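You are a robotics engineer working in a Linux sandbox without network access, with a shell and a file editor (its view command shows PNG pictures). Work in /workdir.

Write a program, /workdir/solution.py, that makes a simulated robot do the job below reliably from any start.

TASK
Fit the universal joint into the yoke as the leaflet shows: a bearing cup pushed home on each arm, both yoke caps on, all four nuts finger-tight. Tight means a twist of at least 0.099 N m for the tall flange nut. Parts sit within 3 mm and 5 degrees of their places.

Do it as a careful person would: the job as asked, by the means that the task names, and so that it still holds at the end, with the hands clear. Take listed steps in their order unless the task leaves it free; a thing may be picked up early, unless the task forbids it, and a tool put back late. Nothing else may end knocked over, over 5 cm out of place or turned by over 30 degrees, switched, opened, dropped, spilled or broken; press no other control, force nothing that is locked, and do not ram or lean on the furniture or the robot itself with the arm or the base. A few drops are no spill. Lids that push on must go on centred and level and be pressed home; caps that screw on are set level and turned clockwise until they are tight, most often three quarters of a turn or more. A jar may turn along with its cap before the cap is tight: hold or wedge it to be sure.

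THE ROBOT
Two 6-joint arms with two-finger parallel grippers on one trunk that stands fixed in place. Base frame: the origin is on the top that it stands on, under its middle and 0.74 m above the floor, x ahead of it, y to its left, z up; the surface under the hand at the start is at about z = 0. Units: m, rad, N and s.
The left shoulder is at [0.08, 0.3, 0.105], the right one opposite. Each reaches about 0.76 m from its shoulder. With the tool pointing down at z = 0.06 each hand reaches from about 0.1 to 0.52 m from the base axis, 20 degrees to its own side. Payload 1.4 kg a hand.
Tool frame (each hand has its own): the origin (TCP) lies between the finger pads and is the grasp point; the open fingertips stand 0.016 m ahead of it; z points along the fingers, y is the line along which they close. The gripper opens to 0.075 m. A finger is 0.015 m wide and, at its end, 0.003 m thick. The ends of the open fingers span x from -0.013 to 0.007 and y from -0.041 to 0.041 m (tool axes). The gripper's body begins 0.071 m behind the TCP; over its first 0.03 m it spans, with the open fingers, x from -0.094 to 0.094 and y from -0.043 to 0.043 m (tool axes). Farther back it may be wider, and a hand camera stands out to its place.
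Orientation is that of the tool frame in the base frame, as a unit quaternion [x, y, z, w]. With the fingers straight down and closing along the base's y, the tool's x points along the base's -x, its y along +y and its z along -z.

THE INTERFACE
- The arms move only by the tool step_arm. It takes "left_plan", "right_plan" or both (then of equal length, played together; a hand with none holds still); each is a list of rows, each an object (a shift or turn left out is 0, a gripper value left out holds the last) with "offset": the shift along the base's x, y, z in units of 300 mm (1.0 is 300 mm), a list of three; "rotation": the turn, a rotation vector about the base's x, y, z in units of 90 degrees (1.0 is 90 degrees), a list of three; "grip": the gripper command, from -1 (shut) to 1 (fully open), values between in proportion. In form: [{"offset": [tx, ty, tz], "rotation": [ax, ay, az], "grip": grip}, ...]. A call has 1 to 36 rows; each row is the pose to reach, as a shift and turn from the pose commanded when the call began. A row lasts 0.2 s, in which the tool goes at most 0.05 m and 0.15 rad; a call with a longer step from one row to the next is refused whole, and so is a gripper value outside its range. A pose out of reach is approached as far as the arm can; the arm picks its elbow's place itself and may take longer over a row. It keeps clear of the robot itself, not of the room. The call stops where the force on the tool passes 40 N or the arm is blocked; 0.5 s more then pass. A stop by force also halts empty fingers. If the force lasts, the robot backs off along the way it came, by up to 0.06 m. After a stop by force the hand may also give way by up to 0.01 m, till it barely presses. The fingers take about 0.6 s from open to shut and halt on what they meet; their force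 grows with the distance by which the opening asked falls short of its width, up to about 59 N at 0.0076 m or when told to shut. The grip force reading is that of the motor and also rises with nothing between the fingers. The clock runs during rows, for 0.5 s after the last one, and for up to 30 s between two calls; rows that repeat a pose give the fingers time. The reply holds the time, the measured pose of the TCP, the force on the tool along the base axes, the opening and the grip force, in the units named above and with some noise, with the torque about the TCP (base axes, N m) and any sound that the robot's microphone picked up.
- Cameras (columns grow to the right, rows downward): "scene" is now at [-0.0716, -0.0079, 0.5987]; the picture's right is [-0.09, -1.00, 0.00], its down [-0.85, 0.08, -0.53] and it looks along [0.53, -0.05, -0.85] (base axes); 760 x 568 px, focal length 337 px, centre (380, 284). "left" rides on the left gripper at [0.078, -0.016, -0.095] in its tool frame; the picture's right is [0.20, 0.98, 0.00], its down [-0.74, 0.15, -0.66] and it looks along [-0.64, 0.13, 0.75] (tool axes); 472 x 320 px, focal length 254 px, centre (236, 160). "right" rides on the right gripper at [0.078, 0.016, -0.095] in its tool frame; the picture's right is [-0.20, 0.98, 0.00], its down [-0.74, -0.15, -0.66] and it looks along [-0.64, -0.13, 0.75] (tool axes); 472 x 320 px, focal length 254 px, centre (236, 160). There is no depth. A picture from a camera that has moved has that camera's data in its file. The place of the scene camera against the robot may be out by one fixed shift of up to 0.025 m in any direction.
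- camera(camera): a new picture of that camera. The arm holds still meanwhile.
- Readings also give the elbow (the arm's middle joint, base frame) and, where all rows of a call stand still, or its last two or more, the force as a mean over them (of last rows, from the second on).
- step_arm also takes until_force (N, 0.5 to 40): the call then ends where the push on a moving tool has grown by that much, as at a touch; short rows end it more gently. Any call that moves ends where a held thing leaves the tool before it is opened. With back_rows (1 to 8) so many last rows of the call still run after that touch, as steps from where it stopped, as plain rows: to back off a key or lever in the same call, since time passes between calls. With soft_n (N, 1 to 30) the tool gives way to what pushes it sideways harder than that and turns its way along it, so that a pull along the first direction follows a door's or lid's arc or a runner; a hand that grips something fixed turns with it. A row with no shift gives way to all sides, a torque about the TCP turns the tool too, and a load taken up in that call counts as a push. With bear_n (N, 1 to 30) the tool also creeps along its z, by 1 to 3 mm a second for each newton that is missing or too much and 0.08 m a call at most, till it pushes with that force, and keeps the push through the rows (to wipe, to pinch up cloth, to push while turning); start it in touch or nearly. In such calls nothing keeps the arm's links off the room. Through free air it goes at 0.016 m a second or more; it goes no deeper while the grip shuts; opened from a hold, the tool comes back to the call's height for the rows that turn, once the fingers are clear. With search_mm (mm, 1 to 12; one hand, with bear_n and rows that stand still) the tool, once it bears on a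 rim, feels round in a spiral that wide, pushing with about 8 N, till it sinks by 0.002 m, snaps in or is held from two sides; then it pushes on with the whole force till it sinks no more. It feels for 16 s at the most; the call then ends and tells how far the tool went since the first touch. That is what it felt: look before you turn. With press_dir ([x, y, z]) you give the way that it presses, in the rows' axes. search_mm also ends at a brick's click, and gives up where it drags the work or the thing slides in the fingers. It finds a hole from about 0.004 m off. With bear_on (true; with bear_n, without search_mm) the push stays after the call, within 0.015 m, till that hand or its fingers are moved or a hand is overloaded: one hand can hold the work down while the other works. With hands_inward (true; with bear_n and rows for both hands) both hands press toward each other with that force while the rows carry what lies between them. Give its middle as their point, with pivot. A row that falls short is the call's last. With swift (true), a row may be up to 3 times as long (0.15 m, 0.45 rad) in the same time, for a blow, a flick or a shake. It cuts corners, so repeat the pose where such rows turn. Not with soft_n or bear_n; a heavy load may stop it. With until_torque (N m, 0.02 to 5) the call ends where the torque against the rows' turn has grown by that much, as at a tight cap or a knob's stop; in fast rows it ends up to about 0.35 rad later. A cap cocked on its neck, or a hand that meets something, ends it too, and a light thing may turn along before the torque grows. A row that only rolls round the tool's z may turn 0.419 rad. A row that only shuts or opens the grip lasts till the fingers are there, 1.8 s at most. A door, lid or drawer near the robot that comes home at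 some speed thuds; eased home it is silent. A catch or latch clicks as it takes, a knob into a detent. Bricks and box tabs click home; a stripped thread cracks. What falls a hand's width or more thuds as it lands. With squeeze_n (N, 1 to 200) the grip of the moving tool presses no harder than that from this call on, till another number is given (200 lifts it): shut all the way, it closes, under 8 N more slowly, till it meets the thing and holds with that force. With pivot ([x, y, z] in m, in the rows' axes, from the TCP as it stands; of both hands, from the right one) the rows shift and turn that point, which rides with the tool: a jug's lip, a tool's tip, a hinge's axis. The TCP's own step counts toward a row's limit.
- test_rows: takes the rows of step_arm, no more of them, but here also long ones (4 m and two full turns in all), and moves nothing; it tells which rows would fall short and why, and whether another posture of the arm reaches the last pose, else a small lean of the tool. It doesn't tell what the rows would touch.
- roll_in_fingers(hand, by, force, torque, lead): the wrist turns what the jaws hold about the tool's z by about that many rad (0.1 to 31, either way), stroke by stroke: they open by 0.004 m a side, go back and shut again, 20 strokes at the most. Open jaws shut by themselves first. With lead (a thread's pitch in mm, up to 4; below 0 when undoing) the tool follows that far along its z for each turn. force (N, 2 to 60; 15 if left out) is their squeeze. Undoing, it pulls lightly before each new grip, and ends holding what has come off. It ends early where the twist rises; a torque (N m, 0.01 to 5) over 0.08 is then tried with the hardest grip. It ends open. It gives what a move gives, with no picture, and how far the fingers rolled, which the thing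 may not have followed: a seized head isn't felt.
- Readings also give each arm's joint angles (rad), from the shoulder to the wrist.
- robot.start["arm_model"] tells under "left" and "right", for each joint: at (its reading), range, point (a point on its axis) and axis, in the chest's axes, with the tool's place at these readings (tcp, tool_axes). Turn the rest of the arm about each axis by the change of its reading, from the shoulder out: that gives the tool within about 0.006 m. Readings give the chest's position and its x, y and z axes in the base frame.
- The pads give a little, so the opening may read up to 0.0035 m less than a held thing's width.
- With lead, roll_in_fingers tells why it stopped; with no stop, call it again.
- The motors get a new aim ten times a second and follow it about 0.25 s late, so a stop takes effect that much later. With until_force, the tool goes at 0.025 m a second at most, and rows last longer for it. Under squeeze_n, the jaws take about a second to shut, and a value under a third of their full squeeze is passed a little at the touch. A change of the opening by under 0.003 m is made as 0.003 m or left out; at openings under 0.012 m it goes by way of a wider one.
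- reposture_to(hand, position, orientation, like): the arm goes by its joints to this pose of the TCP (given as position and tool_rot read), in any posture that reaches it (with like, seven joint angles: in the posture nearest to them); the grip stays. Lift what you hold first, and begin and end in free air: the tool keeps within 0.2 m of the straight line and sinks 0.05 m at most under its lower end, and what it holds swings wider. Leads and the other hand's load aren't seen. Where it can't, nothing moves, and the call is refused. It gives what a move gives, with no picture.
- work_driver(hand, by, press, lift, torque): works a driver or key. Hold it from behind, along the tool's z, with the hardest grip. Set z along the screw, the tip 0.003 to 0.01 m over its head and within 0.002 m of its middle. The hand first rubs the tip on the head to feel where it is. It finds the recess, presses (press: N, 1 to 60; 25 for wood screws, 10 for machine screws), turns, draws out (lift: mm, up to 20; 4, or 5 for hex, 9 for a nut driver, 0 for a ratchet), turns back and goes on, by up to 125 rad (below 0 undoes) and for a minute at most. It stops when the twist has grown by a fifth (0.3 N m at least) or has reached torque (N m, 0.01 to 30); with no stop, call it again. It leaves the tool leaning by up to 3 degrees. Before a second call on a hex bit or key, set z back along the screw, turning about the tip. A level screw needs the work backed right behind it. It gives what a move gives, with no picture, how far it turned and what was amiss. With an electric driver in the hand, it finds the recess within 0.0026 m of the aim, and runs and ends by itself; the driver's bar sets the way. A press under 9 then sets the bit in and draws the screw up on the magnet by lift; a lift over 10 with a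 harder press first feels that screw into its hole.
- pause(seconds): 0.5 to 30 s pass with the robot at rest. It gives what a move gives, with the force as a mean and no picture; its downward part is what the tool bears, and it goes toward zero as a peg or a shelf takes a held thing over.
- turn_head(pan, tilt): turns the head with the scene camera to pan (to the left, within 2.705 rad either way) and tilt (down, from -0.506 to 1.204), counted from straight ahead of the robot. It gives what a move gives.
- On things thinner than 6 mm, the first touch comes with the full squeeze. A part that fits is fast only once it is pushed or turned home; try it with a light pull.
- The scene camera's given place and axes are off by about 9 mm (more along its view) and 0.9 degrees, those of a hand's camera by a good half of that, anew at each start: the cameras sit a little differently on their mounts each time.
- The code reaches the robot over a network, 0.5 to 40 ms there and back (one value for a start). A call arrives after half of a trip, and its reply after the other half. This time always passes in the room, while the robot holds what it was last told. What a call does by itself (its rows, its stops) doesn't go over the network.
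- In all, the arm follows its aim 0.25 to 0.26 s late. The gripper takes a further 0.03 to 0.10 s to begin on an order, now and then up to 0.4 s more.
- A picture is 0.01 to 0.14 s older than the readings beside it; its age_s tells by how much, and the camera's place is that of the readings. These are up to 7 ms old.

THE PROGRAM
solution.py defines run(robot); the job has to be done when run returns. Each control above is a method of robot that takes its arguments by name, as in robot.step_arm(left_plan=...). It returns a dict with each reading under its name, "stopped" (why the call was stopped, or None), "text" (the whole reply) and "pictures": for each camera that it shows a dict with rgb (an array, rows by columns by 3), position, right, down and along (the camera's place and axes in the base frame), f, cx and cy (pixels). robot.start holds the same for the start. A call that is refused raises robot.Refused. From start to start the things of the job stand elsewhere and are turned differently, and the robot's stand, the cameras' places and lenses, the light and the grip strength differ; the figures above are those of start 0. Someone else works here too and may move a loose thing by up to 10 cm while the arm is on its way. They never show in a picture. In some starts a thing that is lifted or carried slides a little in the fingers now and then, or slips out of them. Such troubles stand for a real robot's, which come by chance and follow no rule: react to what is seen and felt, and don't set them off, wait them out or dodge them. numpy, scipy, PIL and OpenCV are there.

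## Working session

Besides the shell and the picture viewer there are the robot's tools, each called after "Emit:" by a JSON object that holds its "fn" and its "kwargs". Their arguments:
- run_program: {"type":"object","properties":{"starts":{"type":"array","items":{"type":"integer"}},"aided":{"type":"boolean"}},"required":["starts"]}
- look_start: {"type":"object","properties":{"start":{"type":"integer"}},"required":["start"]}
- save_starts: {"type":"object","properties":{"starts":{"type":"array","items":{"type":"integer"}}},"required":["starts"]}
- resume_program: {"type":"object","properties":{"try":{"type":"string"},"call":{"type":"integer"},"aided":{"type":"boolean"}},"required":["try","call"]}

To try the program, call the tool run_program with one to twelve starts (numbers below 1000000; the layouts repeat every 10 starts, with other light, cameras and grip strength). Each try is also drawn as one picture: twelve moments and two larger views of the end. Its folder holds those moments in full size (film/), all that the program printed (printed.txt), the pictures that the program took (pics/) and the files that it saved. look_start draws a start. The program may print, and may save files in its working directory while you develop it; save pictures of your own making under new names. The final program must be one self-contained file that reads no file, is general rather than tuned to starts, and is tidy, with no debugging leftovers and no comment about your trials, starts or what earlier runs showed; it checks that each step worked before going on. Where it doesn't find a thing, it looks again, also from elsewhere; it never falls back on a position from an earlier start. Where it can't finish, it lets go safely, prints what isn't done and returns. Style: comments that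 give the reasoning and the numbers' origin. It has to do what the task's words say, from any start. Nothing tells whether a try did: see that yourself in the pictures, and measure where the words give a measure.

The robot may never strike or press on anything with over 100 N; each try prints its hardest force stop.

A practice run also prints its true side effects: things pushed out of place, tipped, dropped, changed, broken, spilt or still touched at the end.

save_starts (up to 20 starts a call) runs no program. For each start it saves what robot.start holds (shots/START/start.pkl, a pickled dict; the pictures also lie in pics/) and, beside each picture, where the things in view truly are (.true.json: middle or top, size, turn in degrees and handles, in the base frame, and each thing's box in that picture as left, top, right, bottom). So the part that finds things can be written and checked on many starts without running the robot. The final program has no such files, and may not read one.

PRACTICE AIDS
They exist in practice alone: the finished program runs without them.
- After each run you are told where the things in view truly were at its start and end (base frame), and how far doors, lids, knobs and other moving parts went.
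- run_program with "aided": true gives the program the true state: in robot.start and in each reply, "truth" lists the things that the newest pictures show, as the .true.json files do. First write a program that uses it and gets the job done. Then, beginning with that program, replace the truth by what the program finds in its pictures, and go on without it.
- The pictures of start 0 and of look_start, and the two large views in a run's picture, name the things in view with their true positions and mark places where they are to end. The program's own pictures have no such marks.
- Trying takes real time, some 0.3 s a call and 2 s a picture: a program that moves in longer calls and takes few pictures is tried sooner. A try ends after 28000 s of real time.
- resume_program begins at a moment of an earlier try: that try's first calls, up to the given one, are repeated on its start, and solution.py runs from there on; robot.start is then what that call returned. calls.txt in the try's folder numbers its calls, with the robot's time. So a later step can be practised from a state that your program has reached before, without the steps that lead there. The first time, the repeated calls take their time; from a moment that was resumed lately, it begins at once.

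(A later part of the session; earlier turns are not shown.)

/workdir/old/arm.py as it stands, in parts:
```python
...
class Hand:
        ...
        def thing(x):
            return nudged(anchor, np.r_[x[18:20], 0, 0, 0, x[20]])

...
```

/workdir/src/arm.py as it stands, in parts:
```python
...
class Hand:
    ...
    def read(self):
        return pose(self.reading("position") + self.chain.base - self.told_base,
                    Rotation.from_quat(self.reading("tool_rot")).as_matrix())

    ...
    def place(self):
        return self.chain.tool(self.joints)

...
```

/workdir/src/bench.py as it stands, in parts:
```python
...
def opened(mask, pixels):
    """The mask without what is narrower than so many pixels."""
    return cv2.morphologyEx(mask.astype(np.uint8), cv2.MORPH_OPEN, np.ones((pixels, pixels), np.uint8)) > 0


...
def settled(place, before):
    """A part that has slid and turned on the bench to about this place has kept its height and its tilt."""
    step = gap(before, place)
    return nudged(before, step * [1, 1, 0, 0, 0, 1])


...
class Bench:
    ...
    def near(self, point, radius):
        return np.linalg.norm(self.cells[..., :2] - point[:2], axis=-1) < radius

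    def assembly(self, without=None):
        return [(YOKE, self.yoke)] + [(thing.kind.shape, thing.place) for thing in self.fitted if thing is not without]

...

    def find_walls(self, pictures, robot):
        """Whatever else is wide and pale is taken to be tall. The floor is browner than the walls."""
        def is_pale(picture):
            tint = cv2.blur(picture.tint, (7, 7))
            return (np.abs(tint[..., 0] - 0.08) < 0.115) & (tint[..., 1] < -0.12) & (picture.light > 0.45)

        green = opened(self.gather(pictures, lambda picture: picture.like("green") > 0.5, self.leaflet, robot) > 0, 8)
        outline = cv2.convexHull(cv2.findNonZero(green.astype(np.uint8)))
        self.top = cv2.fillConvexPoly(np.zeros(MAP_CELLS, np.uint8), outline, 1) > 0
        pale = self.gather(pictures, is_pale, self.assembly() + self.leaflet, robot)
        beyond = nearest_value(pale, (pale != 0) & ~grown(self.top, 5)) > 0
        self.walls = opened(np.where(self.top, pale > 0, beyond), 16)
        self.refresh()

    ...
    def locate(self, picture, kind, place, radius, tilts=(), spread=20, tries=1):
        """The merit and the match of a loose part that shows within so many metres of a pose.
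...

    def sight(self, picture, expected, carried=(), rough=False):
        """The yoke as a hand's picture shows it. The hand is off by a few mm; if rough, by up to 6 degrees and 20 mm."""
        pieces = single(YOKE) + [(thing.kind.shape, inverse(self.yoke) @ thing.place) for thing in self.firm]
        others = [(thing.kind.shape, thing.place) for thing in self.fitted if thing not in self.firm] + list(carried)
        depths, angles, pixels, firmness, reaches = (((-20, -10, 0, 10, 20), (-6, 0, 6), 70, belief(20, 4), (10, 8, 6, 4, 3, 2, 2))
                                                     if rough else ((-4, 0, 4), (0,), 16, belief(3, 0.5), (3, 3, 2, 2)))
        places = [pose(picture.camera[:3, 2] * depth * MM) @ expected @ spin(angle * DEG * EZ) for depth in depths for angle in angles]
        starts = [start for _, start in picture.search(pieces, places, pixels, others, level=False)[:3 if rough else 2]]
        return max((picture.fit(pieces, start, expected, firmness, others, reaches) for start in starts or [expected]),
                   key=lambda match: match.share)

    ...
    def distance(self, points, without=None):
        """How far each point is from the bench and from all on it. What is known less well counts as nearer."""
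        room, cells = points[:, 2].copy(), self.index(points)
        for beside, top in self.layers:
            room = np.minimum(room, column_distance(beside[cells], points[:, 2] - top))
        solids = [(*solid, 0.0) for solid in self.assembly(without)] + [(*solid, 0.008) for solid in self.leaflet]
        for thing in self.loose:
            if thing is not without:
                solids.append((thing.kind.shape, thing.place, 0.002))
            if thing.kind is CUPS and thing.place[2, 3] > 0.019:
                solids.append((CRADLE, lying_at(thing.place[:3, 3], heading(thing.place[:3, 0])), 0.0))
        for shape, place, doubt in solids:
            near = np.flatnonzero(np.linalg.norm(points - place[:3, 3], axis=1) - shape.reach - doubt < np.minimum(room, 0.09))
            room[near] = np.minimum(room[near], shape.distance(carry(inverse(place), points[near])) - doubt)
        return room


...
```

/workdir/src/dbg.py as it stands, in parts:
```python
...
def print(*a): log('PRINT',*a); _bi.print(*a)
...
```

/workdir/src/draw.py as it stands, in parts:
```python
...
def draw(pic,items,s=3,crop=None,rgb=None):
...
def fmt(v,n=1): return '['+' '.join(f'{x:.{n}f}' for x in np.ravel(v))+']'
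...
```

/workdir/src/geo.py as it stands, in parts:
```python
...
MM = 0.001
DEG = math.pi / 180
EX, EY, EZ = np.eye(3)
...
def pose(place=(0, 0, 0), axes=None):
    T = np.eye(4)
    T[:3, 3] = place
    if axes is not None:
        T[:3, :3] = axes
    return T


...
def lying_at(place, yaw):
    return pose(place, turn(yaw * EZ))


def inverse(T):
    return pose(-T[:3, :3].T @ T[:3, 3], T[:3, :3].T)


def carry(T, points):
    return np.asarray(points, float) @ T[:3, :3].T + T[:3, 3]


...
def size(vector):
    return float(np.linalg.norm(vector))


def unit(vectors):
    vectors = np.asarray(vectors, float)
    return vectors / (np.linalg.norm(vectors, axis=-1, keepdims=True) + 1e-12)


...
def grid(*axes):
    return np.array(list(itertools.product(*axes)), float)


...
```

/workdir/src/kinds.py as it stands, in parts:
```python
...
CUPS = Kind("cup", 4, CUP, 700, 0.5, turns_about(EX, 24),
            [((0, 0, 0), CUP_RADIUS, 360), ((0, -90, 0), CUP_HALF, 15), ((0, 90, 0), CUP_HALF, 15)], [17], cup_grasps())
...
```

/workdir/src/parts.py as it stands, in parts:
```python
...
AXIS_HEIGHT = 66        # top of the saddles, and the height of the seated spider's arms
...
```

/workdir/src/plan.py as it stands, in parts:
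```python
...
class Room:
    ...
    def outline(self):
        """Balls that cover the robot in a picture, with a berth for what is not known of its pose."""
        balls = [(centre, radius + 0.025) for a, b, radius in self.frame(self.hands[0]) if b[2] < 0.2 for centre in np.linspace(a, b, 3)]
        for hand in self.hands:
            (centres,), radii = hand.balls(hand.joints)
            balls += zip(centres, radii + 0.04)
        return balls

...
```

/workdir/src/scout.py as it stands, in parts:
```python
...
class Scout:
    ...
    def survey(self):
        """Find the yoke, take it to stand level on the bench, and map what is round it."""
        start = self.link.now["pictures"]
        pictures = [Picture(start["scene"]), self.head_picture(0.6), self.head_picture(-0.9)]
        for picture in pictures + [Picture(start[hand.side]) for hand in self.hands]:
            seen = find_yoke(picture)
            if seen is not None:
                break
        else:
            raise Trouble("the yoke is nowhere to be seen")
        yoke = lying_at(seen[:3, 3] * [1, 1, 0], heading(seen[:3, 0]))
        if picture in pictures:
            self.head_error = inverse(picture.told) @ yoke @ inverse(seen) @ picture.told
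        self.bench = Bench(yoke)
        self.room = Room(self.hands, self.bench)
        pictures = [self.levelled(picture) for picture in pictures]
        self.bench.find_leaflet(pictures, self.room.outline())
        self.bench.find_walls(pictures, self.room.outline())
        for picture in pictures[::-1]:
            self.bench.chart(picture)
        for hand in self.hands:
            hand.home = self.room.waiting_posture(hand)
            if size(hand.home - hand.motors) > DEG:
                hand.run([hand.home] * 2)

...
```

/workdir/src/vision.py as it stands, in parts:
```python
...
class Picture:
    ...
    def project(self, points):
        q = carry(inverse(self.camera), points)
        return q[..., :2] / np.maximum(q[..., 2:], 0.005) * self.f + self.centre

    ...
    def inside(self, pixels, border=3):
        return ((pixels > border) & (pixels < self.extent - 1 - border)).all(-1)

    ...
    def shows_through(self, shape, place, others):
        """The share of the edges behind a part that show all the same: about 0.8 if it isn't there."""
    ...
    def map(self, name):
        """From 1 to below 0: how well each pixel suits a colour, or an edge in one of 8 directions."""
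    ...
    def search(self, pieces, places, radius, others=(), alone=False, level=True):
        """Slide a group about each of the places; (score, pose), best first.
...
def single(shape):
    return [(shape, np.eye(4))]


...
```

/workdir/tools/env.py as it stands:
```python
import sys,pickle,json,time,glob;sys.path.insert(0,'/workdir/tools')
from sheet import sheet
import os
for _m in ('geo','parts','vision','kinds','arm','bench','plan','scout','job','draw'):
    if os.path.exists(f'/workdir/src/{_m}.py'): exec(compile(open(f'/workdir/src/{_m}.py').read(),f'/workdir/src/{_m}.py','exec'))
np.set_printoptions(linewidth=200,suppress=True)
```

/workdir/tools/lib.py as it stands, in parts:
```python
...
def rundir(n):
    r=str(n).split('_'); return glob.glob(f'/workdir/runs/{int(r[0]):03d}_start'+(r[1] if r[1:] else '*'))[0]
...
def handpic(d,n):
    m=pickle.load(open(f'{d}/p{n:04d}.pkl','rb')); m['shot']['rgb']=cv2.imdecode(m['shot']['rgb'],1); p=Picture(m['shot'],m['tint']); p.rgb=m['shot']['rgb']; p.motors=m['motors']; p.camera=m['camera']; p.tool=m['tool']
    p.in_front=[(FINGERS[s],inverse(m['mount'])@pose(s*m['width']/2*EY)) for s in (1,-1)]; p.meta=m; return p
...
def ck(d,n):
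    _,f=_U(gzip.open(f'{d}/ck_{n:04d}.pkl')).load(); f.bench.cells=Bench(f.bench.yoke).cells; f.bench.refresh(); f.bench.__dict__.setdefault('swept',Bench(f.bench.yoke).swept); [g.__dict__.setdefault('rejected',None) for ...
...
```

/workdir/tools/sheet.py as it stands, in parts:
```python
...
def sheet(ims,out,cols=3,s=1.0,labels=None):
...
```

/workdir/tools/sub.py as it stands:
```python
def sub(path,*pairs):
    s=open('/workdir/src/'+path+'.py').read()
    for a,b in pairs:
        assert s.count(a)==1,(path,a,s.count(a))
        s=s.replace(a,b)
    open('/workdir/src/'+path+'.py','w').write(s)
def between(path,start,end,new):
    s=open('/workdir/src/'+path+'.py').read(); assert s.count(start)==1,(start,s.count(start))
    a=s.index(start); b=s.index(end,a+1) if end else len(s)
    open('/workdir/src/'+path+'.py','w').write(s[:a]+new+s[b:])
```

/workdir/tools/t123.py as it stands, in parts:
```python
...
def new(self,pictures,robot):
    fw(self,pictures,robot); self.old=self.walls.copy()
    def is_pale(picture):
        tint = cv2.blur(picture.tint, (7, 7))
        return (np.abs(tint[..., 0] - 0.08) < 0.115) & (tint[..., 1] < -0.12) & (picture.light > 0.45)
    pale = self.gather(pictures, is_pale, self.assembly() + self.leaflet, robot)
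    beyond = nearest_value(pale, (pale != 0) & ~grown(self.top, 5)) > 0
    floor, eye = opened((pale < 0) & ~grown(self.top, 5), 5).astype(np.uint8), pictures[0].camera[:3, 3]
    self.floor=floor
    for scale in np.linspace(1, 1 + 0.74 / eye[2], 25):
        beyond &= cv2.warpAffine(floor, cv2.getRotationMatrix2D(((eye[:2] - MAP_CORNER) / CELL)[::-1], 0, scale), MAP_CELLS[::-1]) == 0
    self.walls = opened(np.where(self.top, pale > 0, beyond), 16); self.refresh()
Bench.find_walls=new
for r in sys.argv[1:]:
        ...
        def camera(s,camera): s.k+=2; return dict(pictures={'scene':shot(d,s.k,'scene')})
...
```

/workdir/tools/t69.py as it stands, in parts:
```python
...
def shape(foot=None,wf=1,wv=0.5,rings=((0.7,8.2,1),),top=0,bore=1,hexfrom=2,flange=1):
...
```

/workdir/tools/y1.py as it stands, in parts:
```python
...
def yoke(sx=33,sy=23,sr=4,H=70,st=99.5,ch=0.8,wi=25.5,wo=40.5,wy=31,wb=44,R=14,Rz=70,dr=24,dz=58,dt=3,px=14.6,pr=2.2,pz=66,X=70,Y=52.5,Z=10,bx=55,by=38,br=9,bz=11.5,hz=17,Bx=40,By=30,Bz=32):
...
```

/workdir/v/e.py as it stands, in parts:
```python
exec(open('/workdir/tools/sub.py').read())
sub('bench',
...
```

```bash
cd /workdir && python3 - <<'EOF'
exec(open('/workdir/tools/sub.py').read())
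sub('bench',
('''    def find_walls(self, pictures, robot):
        """Whatever else is wide and pale is taken to be tall. The floor is browner than the walls."""
''','''    def find_walls(self, pictures, robot, shoulders):
        """Whatever else is wide and pale is taken to be tall. The floor is browner than the walls.

        Past the bench's edge a far wall seems to be near, so the 0.2 m in which the elbows swing are left out.
        """
'''),
('''        self.walls = opened(np.where(self.top, pale > 0, beyond), 16)
''','''        swing = np.any([self.near(shoulder, 0.2) for shoulder in shoulders], axis=0)
        self.walls = opened(np.where(self.top, pale > 0, beyond) & ~swing, 16)
'''),
('''    def sight(self, picture, expected, carried=(), rough=False):
''','''    def borne(self, picture, shape, place):
        """A pose moved along the line of sight to the first spot where the yoke, or a part in it, bears it; or None."""
        shifts = np.arange(-0.05, 0.05, MM)[:, None] * unit((place - picture.camera)[:3, 3])
        points = carry(place, np.vstack([shape.corners, shape.spots])) + np.array([shifts, shifts - 3 * MM * EZ])[:, :, None]
        room, lowered = np.min([other.distance(carry(inverse(T), points.reshape(-1, 3))) for other, T in self.assembly()],
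                               axis=0).reshape(points.shape[:3]).min(2)
        spots = np.flatnonzero((np.abs(room) < 1.2 * MM) & (lowered < room - 2 * MM))
        return pose(shifts[spots[0]]) @ place if len(spots) else None

    def perched(self, picture, kind):
        """A part of this kind that a close picture shows on top of the yoke, or None. It has to hide the edges behind it."""
        guesses = []
        for spot in carry(self.yoke, grid((-33, 0, 33), (-24, 0, 24), [AXIS_HEIGHT + 12]) * MM):
            places = [lying_at(spot, yaw) @ rest for rest, period in kind.looks for yaw in np.arange(0, period, 15 * DEG)]
            radius = int(0.016 * picture.f / size(spot - picture.camera[:3, 3]))
            for _, start in picture.search(single(kind.shape), places, radius)[:3]:
                start = self.borne(picture, kind.shape, start)
                merit, match = (0, None) if start is None else self.locate(picture, kind, start, 0.002)
                if match:
                    guesses.append((merit, picture.shows_through(kind.shape, match.place, self.assembly()), settled(match.place, start)))
        return guesses

    def sight(self, picture, expected, carried=(), rough=False):
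'''),
('''            if thing.kind is CUPS and thing.place[2, 3] > 0.019:
''','''            if thing.kind is CUPS and 0.019 < thing.place[2, 3] < 0.03:
'''))
sub('scout',('''        self.bench.find_walls(pictures, self.room.outline())
''','''        self.bench.find_walls(pictures, self.room.outline(), [hand.chain.base for hand in self.hands])
'''))
EOF
cat > tools/t124.py <<'EOF'
exec(open('/workdir/tools/lib.py').read())
from multiprocessing import Pool
cv2.setNumThreads(1)
d=rundir(sys.argv[1]); f=ck(d,int(sys.argv[2])); b=f.bench; kind=globals()[sys.argv[3]]
def one(n):
    p=handpic(d,n); top=carry(b.yoke,0.09*EZ)
    if size(p.camera[:3,3]-top)>0.3 or not p.inside(p.project(top),25): return None
    m=b.sight(p,b.yoke)
    if m.share<0.62: return None
    p.camera=b.yoke@inverse(m.place)@p.camera; t=time.time()
    g=sorted(b.perched(p,kind),key=lambda g:g[1]*0.5-g[0])
    s=f'{n} d={size(p.camera[:3,3]-top):.2f} {time.time()-t:.1f}s '+' | '.join(f'{x[0]:.2f} th{x[1]:.2f} {fmt((inverse(b.yoke)@x[2])[:3,3]*1e3,0)}' for x in g[:4])
    c=p.project(top).astype(int); c=np.clip(c,(90,70),(472-90,320-70))
    return s,draw(p,[(kind.shape,g[0][2])] if g else [],3,(c[0]-90,c[1]-70,c[0]+90,c[1]+70),p.rgb),n
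ns=[int(x[-8:-4]) for x in sorted(glob.glob(d+'/p[0-9]*.pkl'))]; ns=[n for n in ns if int(sys.argv[4])<=n<=int(sys.argv[5])]
R=[r for r in Pool(4).map(one,ns) if r]
for r in R: print(r[0])
sheet([r[1] for r in R[:12]],'v/a.png',4,0.8,[r[2] for r in R[:12]])
EOF
nproc; OMP_NUM_THREADS=1 OPENBLAS_NUM_THREADS=1 python3 tools/t124.py 53_161 1020 NUTS 1013 1270
```

```text
2
1013 d=0.18 7.9s 0.97 th0.30 [-33 7 94] | 1.12 th0.77 [-35 -32 105] | 0.87 th0.35 [-4 17 83] | 0.80 th0.36 [-32 11 94]
1018 d=0.22 9.3s 0.98 th0.30 [-32 9 94] | 0.95 th0.27 [-35 10 94] | 0.89 th0.27 [-29 9 94] | 0.85 th0.36 [-29 9 94]
1020 d=0.20 6.7s 0.86 th0.33 [-6 -19 83] | 0.73 th0.50 [-6 41 87] | 0.76 th0.71 [-10 -2 82] | 0.77 th0.75 [-10 -1 82]
1022 d=0.19 7.7s 0.85 th0.33 [-35 7 94] | 0.82 th0.27 [-34 8 94] | 0.85 th0.50 [1 33 88] | 0.82 th0.50 [1 33 88]
1024 d=0.20 8.0s 1.10 th0.54 [-33 9 94] | 1.10 th0.54 [-33 9 94] | 1.26 th0.90 [-37 -24 105] | 1.07 th0.54 [-33 9 94]
1028 d=0.24 7.6s 0.95 th0.78 [-35 35 94] | 0.90 th0.72 [-32 18 92] | 0.88 th0.80 [-35 34 94] | 0.86 th0.83 [19 0 83]
1033 d=0.22 8.0s 1.11 th0.47 [-33 6 94] | 0.99 th0.38 [-32 14 94] | 1.01 th0.50 [-33 7 94] | 0.94 th0.38 [-32 14 94]
1035 d=0.09 5.9s 0.93 th0.85 [4 -21 83] | 0.66 th0.36 [2 -33 87] | 0.64 th0.40 [4 -33 88] | 0.45 th0.30 [-23 9 92]
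1039 d=0.20 10.1s 1.26 th0.78 [-25 -26 105] | 1.01 th0.33 [-31 9 94] | 1.04 th0.40 [-31 10 94] | 1.20 th0.80 [37 17 105]
1063 d=0.17 9.3s 1.18 th0.78 [32 23 105] | 1.16 th0.91 [32 -21 105] | 0.90 th0.50 [-31 9 93] | 0.94 th0.60 [31 10 94]
1073 d=0.23 9.0s 1.05 th0.43 [-33 6 94] | 0.82 th0.23 [-33 12 94] | 0.81 th0.23 [-33 12 94] | 0.85 th0.33 [-32 11 94]
1084 d=0.23 7.1s 0.79 th0.77 [9 25 88] | 0.79 th0.81 [11 17 86] | 0.80 th0.85 [16 7 89] | 0.59 th0.53 [-3 44 87]
1098 d=0.21 8.0s 0.90 th0.33 [-11 12 86] | 0.88 th0.50 [30 1 94] | 0.76 th0.33 [-8 8 87] | 0.71 th0.33 [-9 10 87]
1102 d=0.19 7.8s 0.88 th0.71 [-32 -13 106] | 0.75 th0.50 [-3 -2 82] | 0.85 th0.71 [-32 -14 106] | 0.73 th0.57 [-31 -11 106]
1106 d=0.23 8.8s 0.89 th0.37 [-33 9 94] | 0.89 th0.50 [4 15 87] | 0.86 th0.50 [3 14 87] | 0.85 th0.50 [5 17 86]
1109 d=0.26 9.7s 1.15 th0.37 [6 -0 87] | 1.11 th0.73 [-10 28 86] | 1.00 th0.55 [-15 6 93] | 0.92 th0.54 [-27 8 94]
1111 d=0.22 9.0s 0.91 th0.50 [2 5 87] | 0.90 th0.50 [3 6 87] | 0.80 th0.40 [-1 -39 88] | 1.00 th0.82 [-24 -19 101]
1118 d=0.21 7.2s 0.76 th0.40 [-24 9 93] | 0.71 th0.71 [26 -10 94] | 0.69 th0.72 [21 -11 89] | 0.55 th0.50 [-9 -20 87]
1120 d=0.21 6.6s 0.82 th0.50 [7 14 87] | 0.76 th0.50 [11 17 84] | 0.74 th0.50 [11 17 84] | 0.68 th0.50 [11 16 83]
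1124 d=0.20 7.8s 0.70 th0.40 [-13 -9 86] | 0.62 th0.32 [8 -24 83] | 0.64 th0.40 [-12 -7 87] | 0.61 th0.50 [24 -7 93]
1135 d=0.22 8.8s 1.09 th0.33 [-30 10 94] | 1.08 th0.33 [-30 10 95] | 1.01 th0.38 [-30 10 93] | 1.12 th0.67 [26 -29 105]
1139 d=0.20 6.4s 0.84 th0.73 [6 -14 85] | 0.83 th0.73 [-7 -3 85] | 0.81 th0.79 [8 -15 86] | 0.80 th0.79 [9 -16 86]
1156 d=0.22 5.7s 0.67 th0.53 [28 -20 106] | 0.67 th0.63 [30 -22 107] | 0.59 th0.65 [28 -22 106] | 0.57 th0.76 [35 -34 103]
1188 d=0.21 7.8s 1.08 th0.44 [-32 11 94] | 0.84 th0.44 [-32 9 94] | 0.88 th0.84 [-9 -13 82] | 0.85 th0.79 [-12 38 88]
1190 d=0.22 4.9s 1.12 th0.50 [-6 -50 86] | 0.79 th0.79 [-17 42 82] | 0.78 th0.81 [-28 36 92] | 0.77 th0.82 [-33 46 92]
1192 d=0.20 6.2s 0.58 th0.75 [4 32 19] | 0.37 th0.50 [-37 44 22] | 0.31 th0.50 [17 -52 19] | 0.46 th0.82 [-3 41 19]
1199 d=0.23 6.8s 0.75 th0.38 [-12 7 87] | 0.74 th0.38 [-12 7 87] | 0.85 th0.82 [43 -34 100] | 0.59 th0.56 [-9 3 87]
1201 d=0.23 7.5s 1.08 th0.43 [-31 8 93] | 1.04 th0.43 [-31 7 94] | 0.97 th0.43 [-31 7 94] | 0.76 th0.67 [36 -12 93]
1208 d=0.21 8.8s 1.16 th0.29 [-31 10 93] | 1.12 th0.25 [-32 9 94] | 1.11 th0.25 [-33 9 93] | 1.02 th0.25 [-31 8 93]
1219 d=0.22 8.3s 0.91 th0.73 [-11 4 87] | 0.79 th0.67 [-25 5 94] | 0.69 th0.50 [8 37 88] | 0.69 th0.50 [9 37 88]
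1221 d=0.21 3.7s 0.92 th0.50 [29 15 105] | 0.94 th0.57 [29 15 105] | 0.86 th0.57 [26 15 105] | 0.78 th0.57 [28 16 105]
1225 d=0.25 5.2s 0.62 th0.44 [-25 -26 106] | 0.57 th0.43 [-13 9 87] | 0.61 th0.54 [-26 -28 107] | 0.65 th0.73 [-14 -9 87]
1229 d=0.22 5.6s 1.19 th0.57 [-32 6 93] | 1.19 th0.57 [-32 6 93] | 1.08 th0.57 [-32 7 94] | 1.05 th0.57 [-32 6 94]
1235 d=0.23 9.4s 0.75 th0.24 [-31 11 94] | 0.71 th0.50 [7 19 86] | 0.58 th0.32 [-30 7 94] | 0.66 th0.50 [4 17 88]
1246 d=0.25 9.3s 1.04 th0.41 [-36 11 94] | 0.93 th0.45 [-40 13 94] | 1.00 th0.92 [-9 34 87] | 0.96 th0.84 [-46 36 93]
1267 d=0.21 6.8s 1.13 th0.31 [-31 9 93] | 1.11 th0.31 [-31 9 93] | 1.01 th0.31 [-33 9 93] | 1.00 th0.31 [-30 9 94]
1269 d=0.28 2.3s 
```

View /workdir/v/a.png

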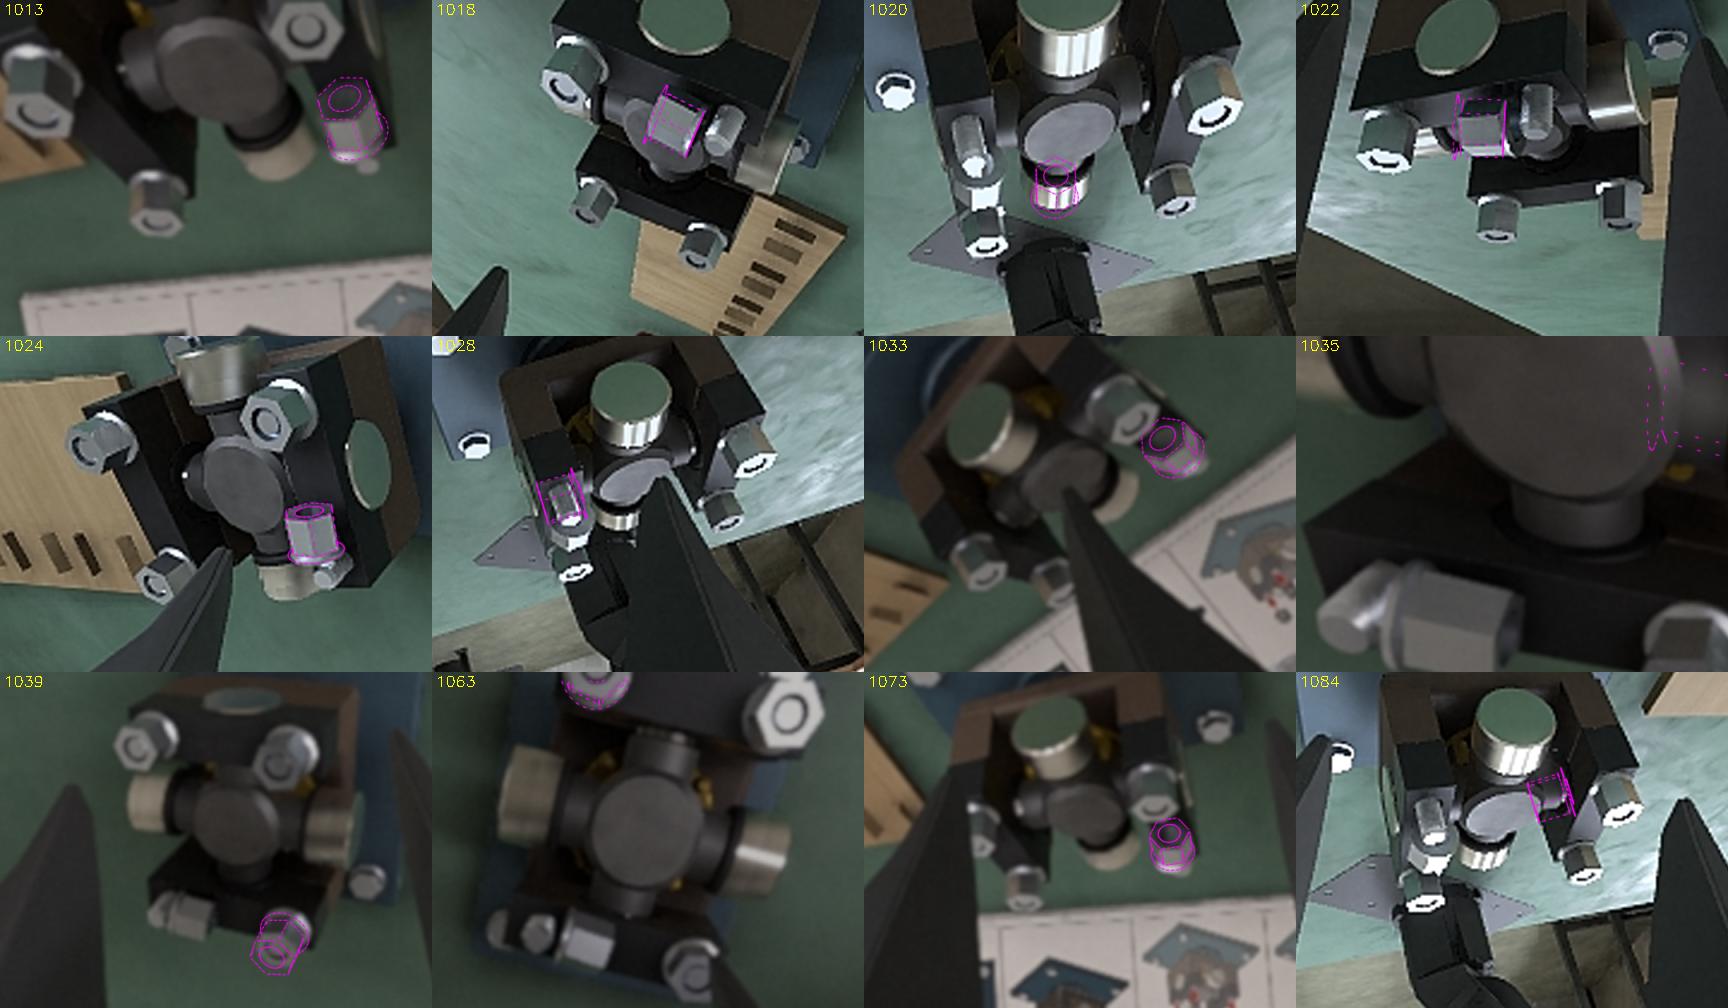

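```bash
cd /workdir && diff -r old/src053 src | head -80
```

```text
diff -r old/src053/bench.py src/bench.py
106,107c106,110
<     def find_walls(self, pictures, robot):
<         """Whatever else is wide and pale is taken to be tall. The floor is browner than the walls."""
---
>     def find_walls(self, pictures, robot, shoulders):
>         """Whatever else is wide and pale is taken to be tall. The floor is browner than the walls.
> 
>         Past the bench's edge a far wall seems to be near, so the 0.2 m in which the elbows swing are left out.
>         """
117c120,121
<         self.walls = opened(np.where(self.top, pale > 0, beyond), 16)
---
>         swing = np.any([self.near(shoulder, 0.2) for shoulder in shoulders], axis=0)
>         self.walls = opened(np.where(self.top, pale > 0, beyond) & ~swing, 16)
281a286,307
>     def borne(self, picture, shape, place):
>         """A pose moved along the line of sight to the first spot where the yoke, or a part in it, bears it; or None."""
>         shifts = np.arange(-0.05, 0.05, MM)[:, None] * unit((place - picture.camera)[:3, 3])
>         points = carry(place, np.vstack([shape.corners, shape.spots])) + np.array([shifts, shifts - 3 * MM * EZ])[:, :, None]
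>         room, lowered = np.min([other.distance(carry(inverse(T), points.reshape(-1, 3))) for other, T in self.assembly()],
>                                axis=0).reshape(points.shape[:3]).min(2)
>         spots = np.flatnonzero((np.abs(room) < 1.2 * MM) & (lowered < room - 2 * MM))
>         return pose(shifts[spots[0]]) @ place if len(spots) else None
> 
>     def perched(self, picture, kind):
>         """A part of this kind that a close picture shows on top of the yoke, or None. It has to hide the edges behind it."""
>         guesses = []
>         for spot in carry(self.yoke, grid((-33, 0, 33), (-24, 0, 24), [AXIS_HEIGHT + 12]) * MM):
>             places = [lying_at(spot, yaw) @ rest for rest, period in kind.looks for yaw in np.arange(0, period, 15 * DEG)]
>             radius = int(0.016 * picture.f / size(spot - picture.camera[:3, 3]))
>             for _, start in picture.search(single(kind.shape), places, radius)[:3]:
>                 start = self.borne(picture, kind.shape, start)
>                 merit, match = (0, None) if start is None else self.locate(picture, kind, start, 0.002)
>                 if match:
>                     guesses.append((merit, picture.shows_through(kind.shape, match.place, self.assembly()), settled(match.place, start)))
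>         return guesses
> 
304c330
<             if thing.kind is CUPS and thing.place[2, 3] > 0.019:
---
>             if thing.kind is CUPS and 0.019 < thing.place[2, 3] < 0.03:
diff -r old/src053/scout.py src/scout.py
45c45
<         self.bench.find_walls(pictures, self.room.outline())
---
>         self.bench.find_walls(pictures, self.room.outline(), [hand.chain.base for hand in self.hands])
```

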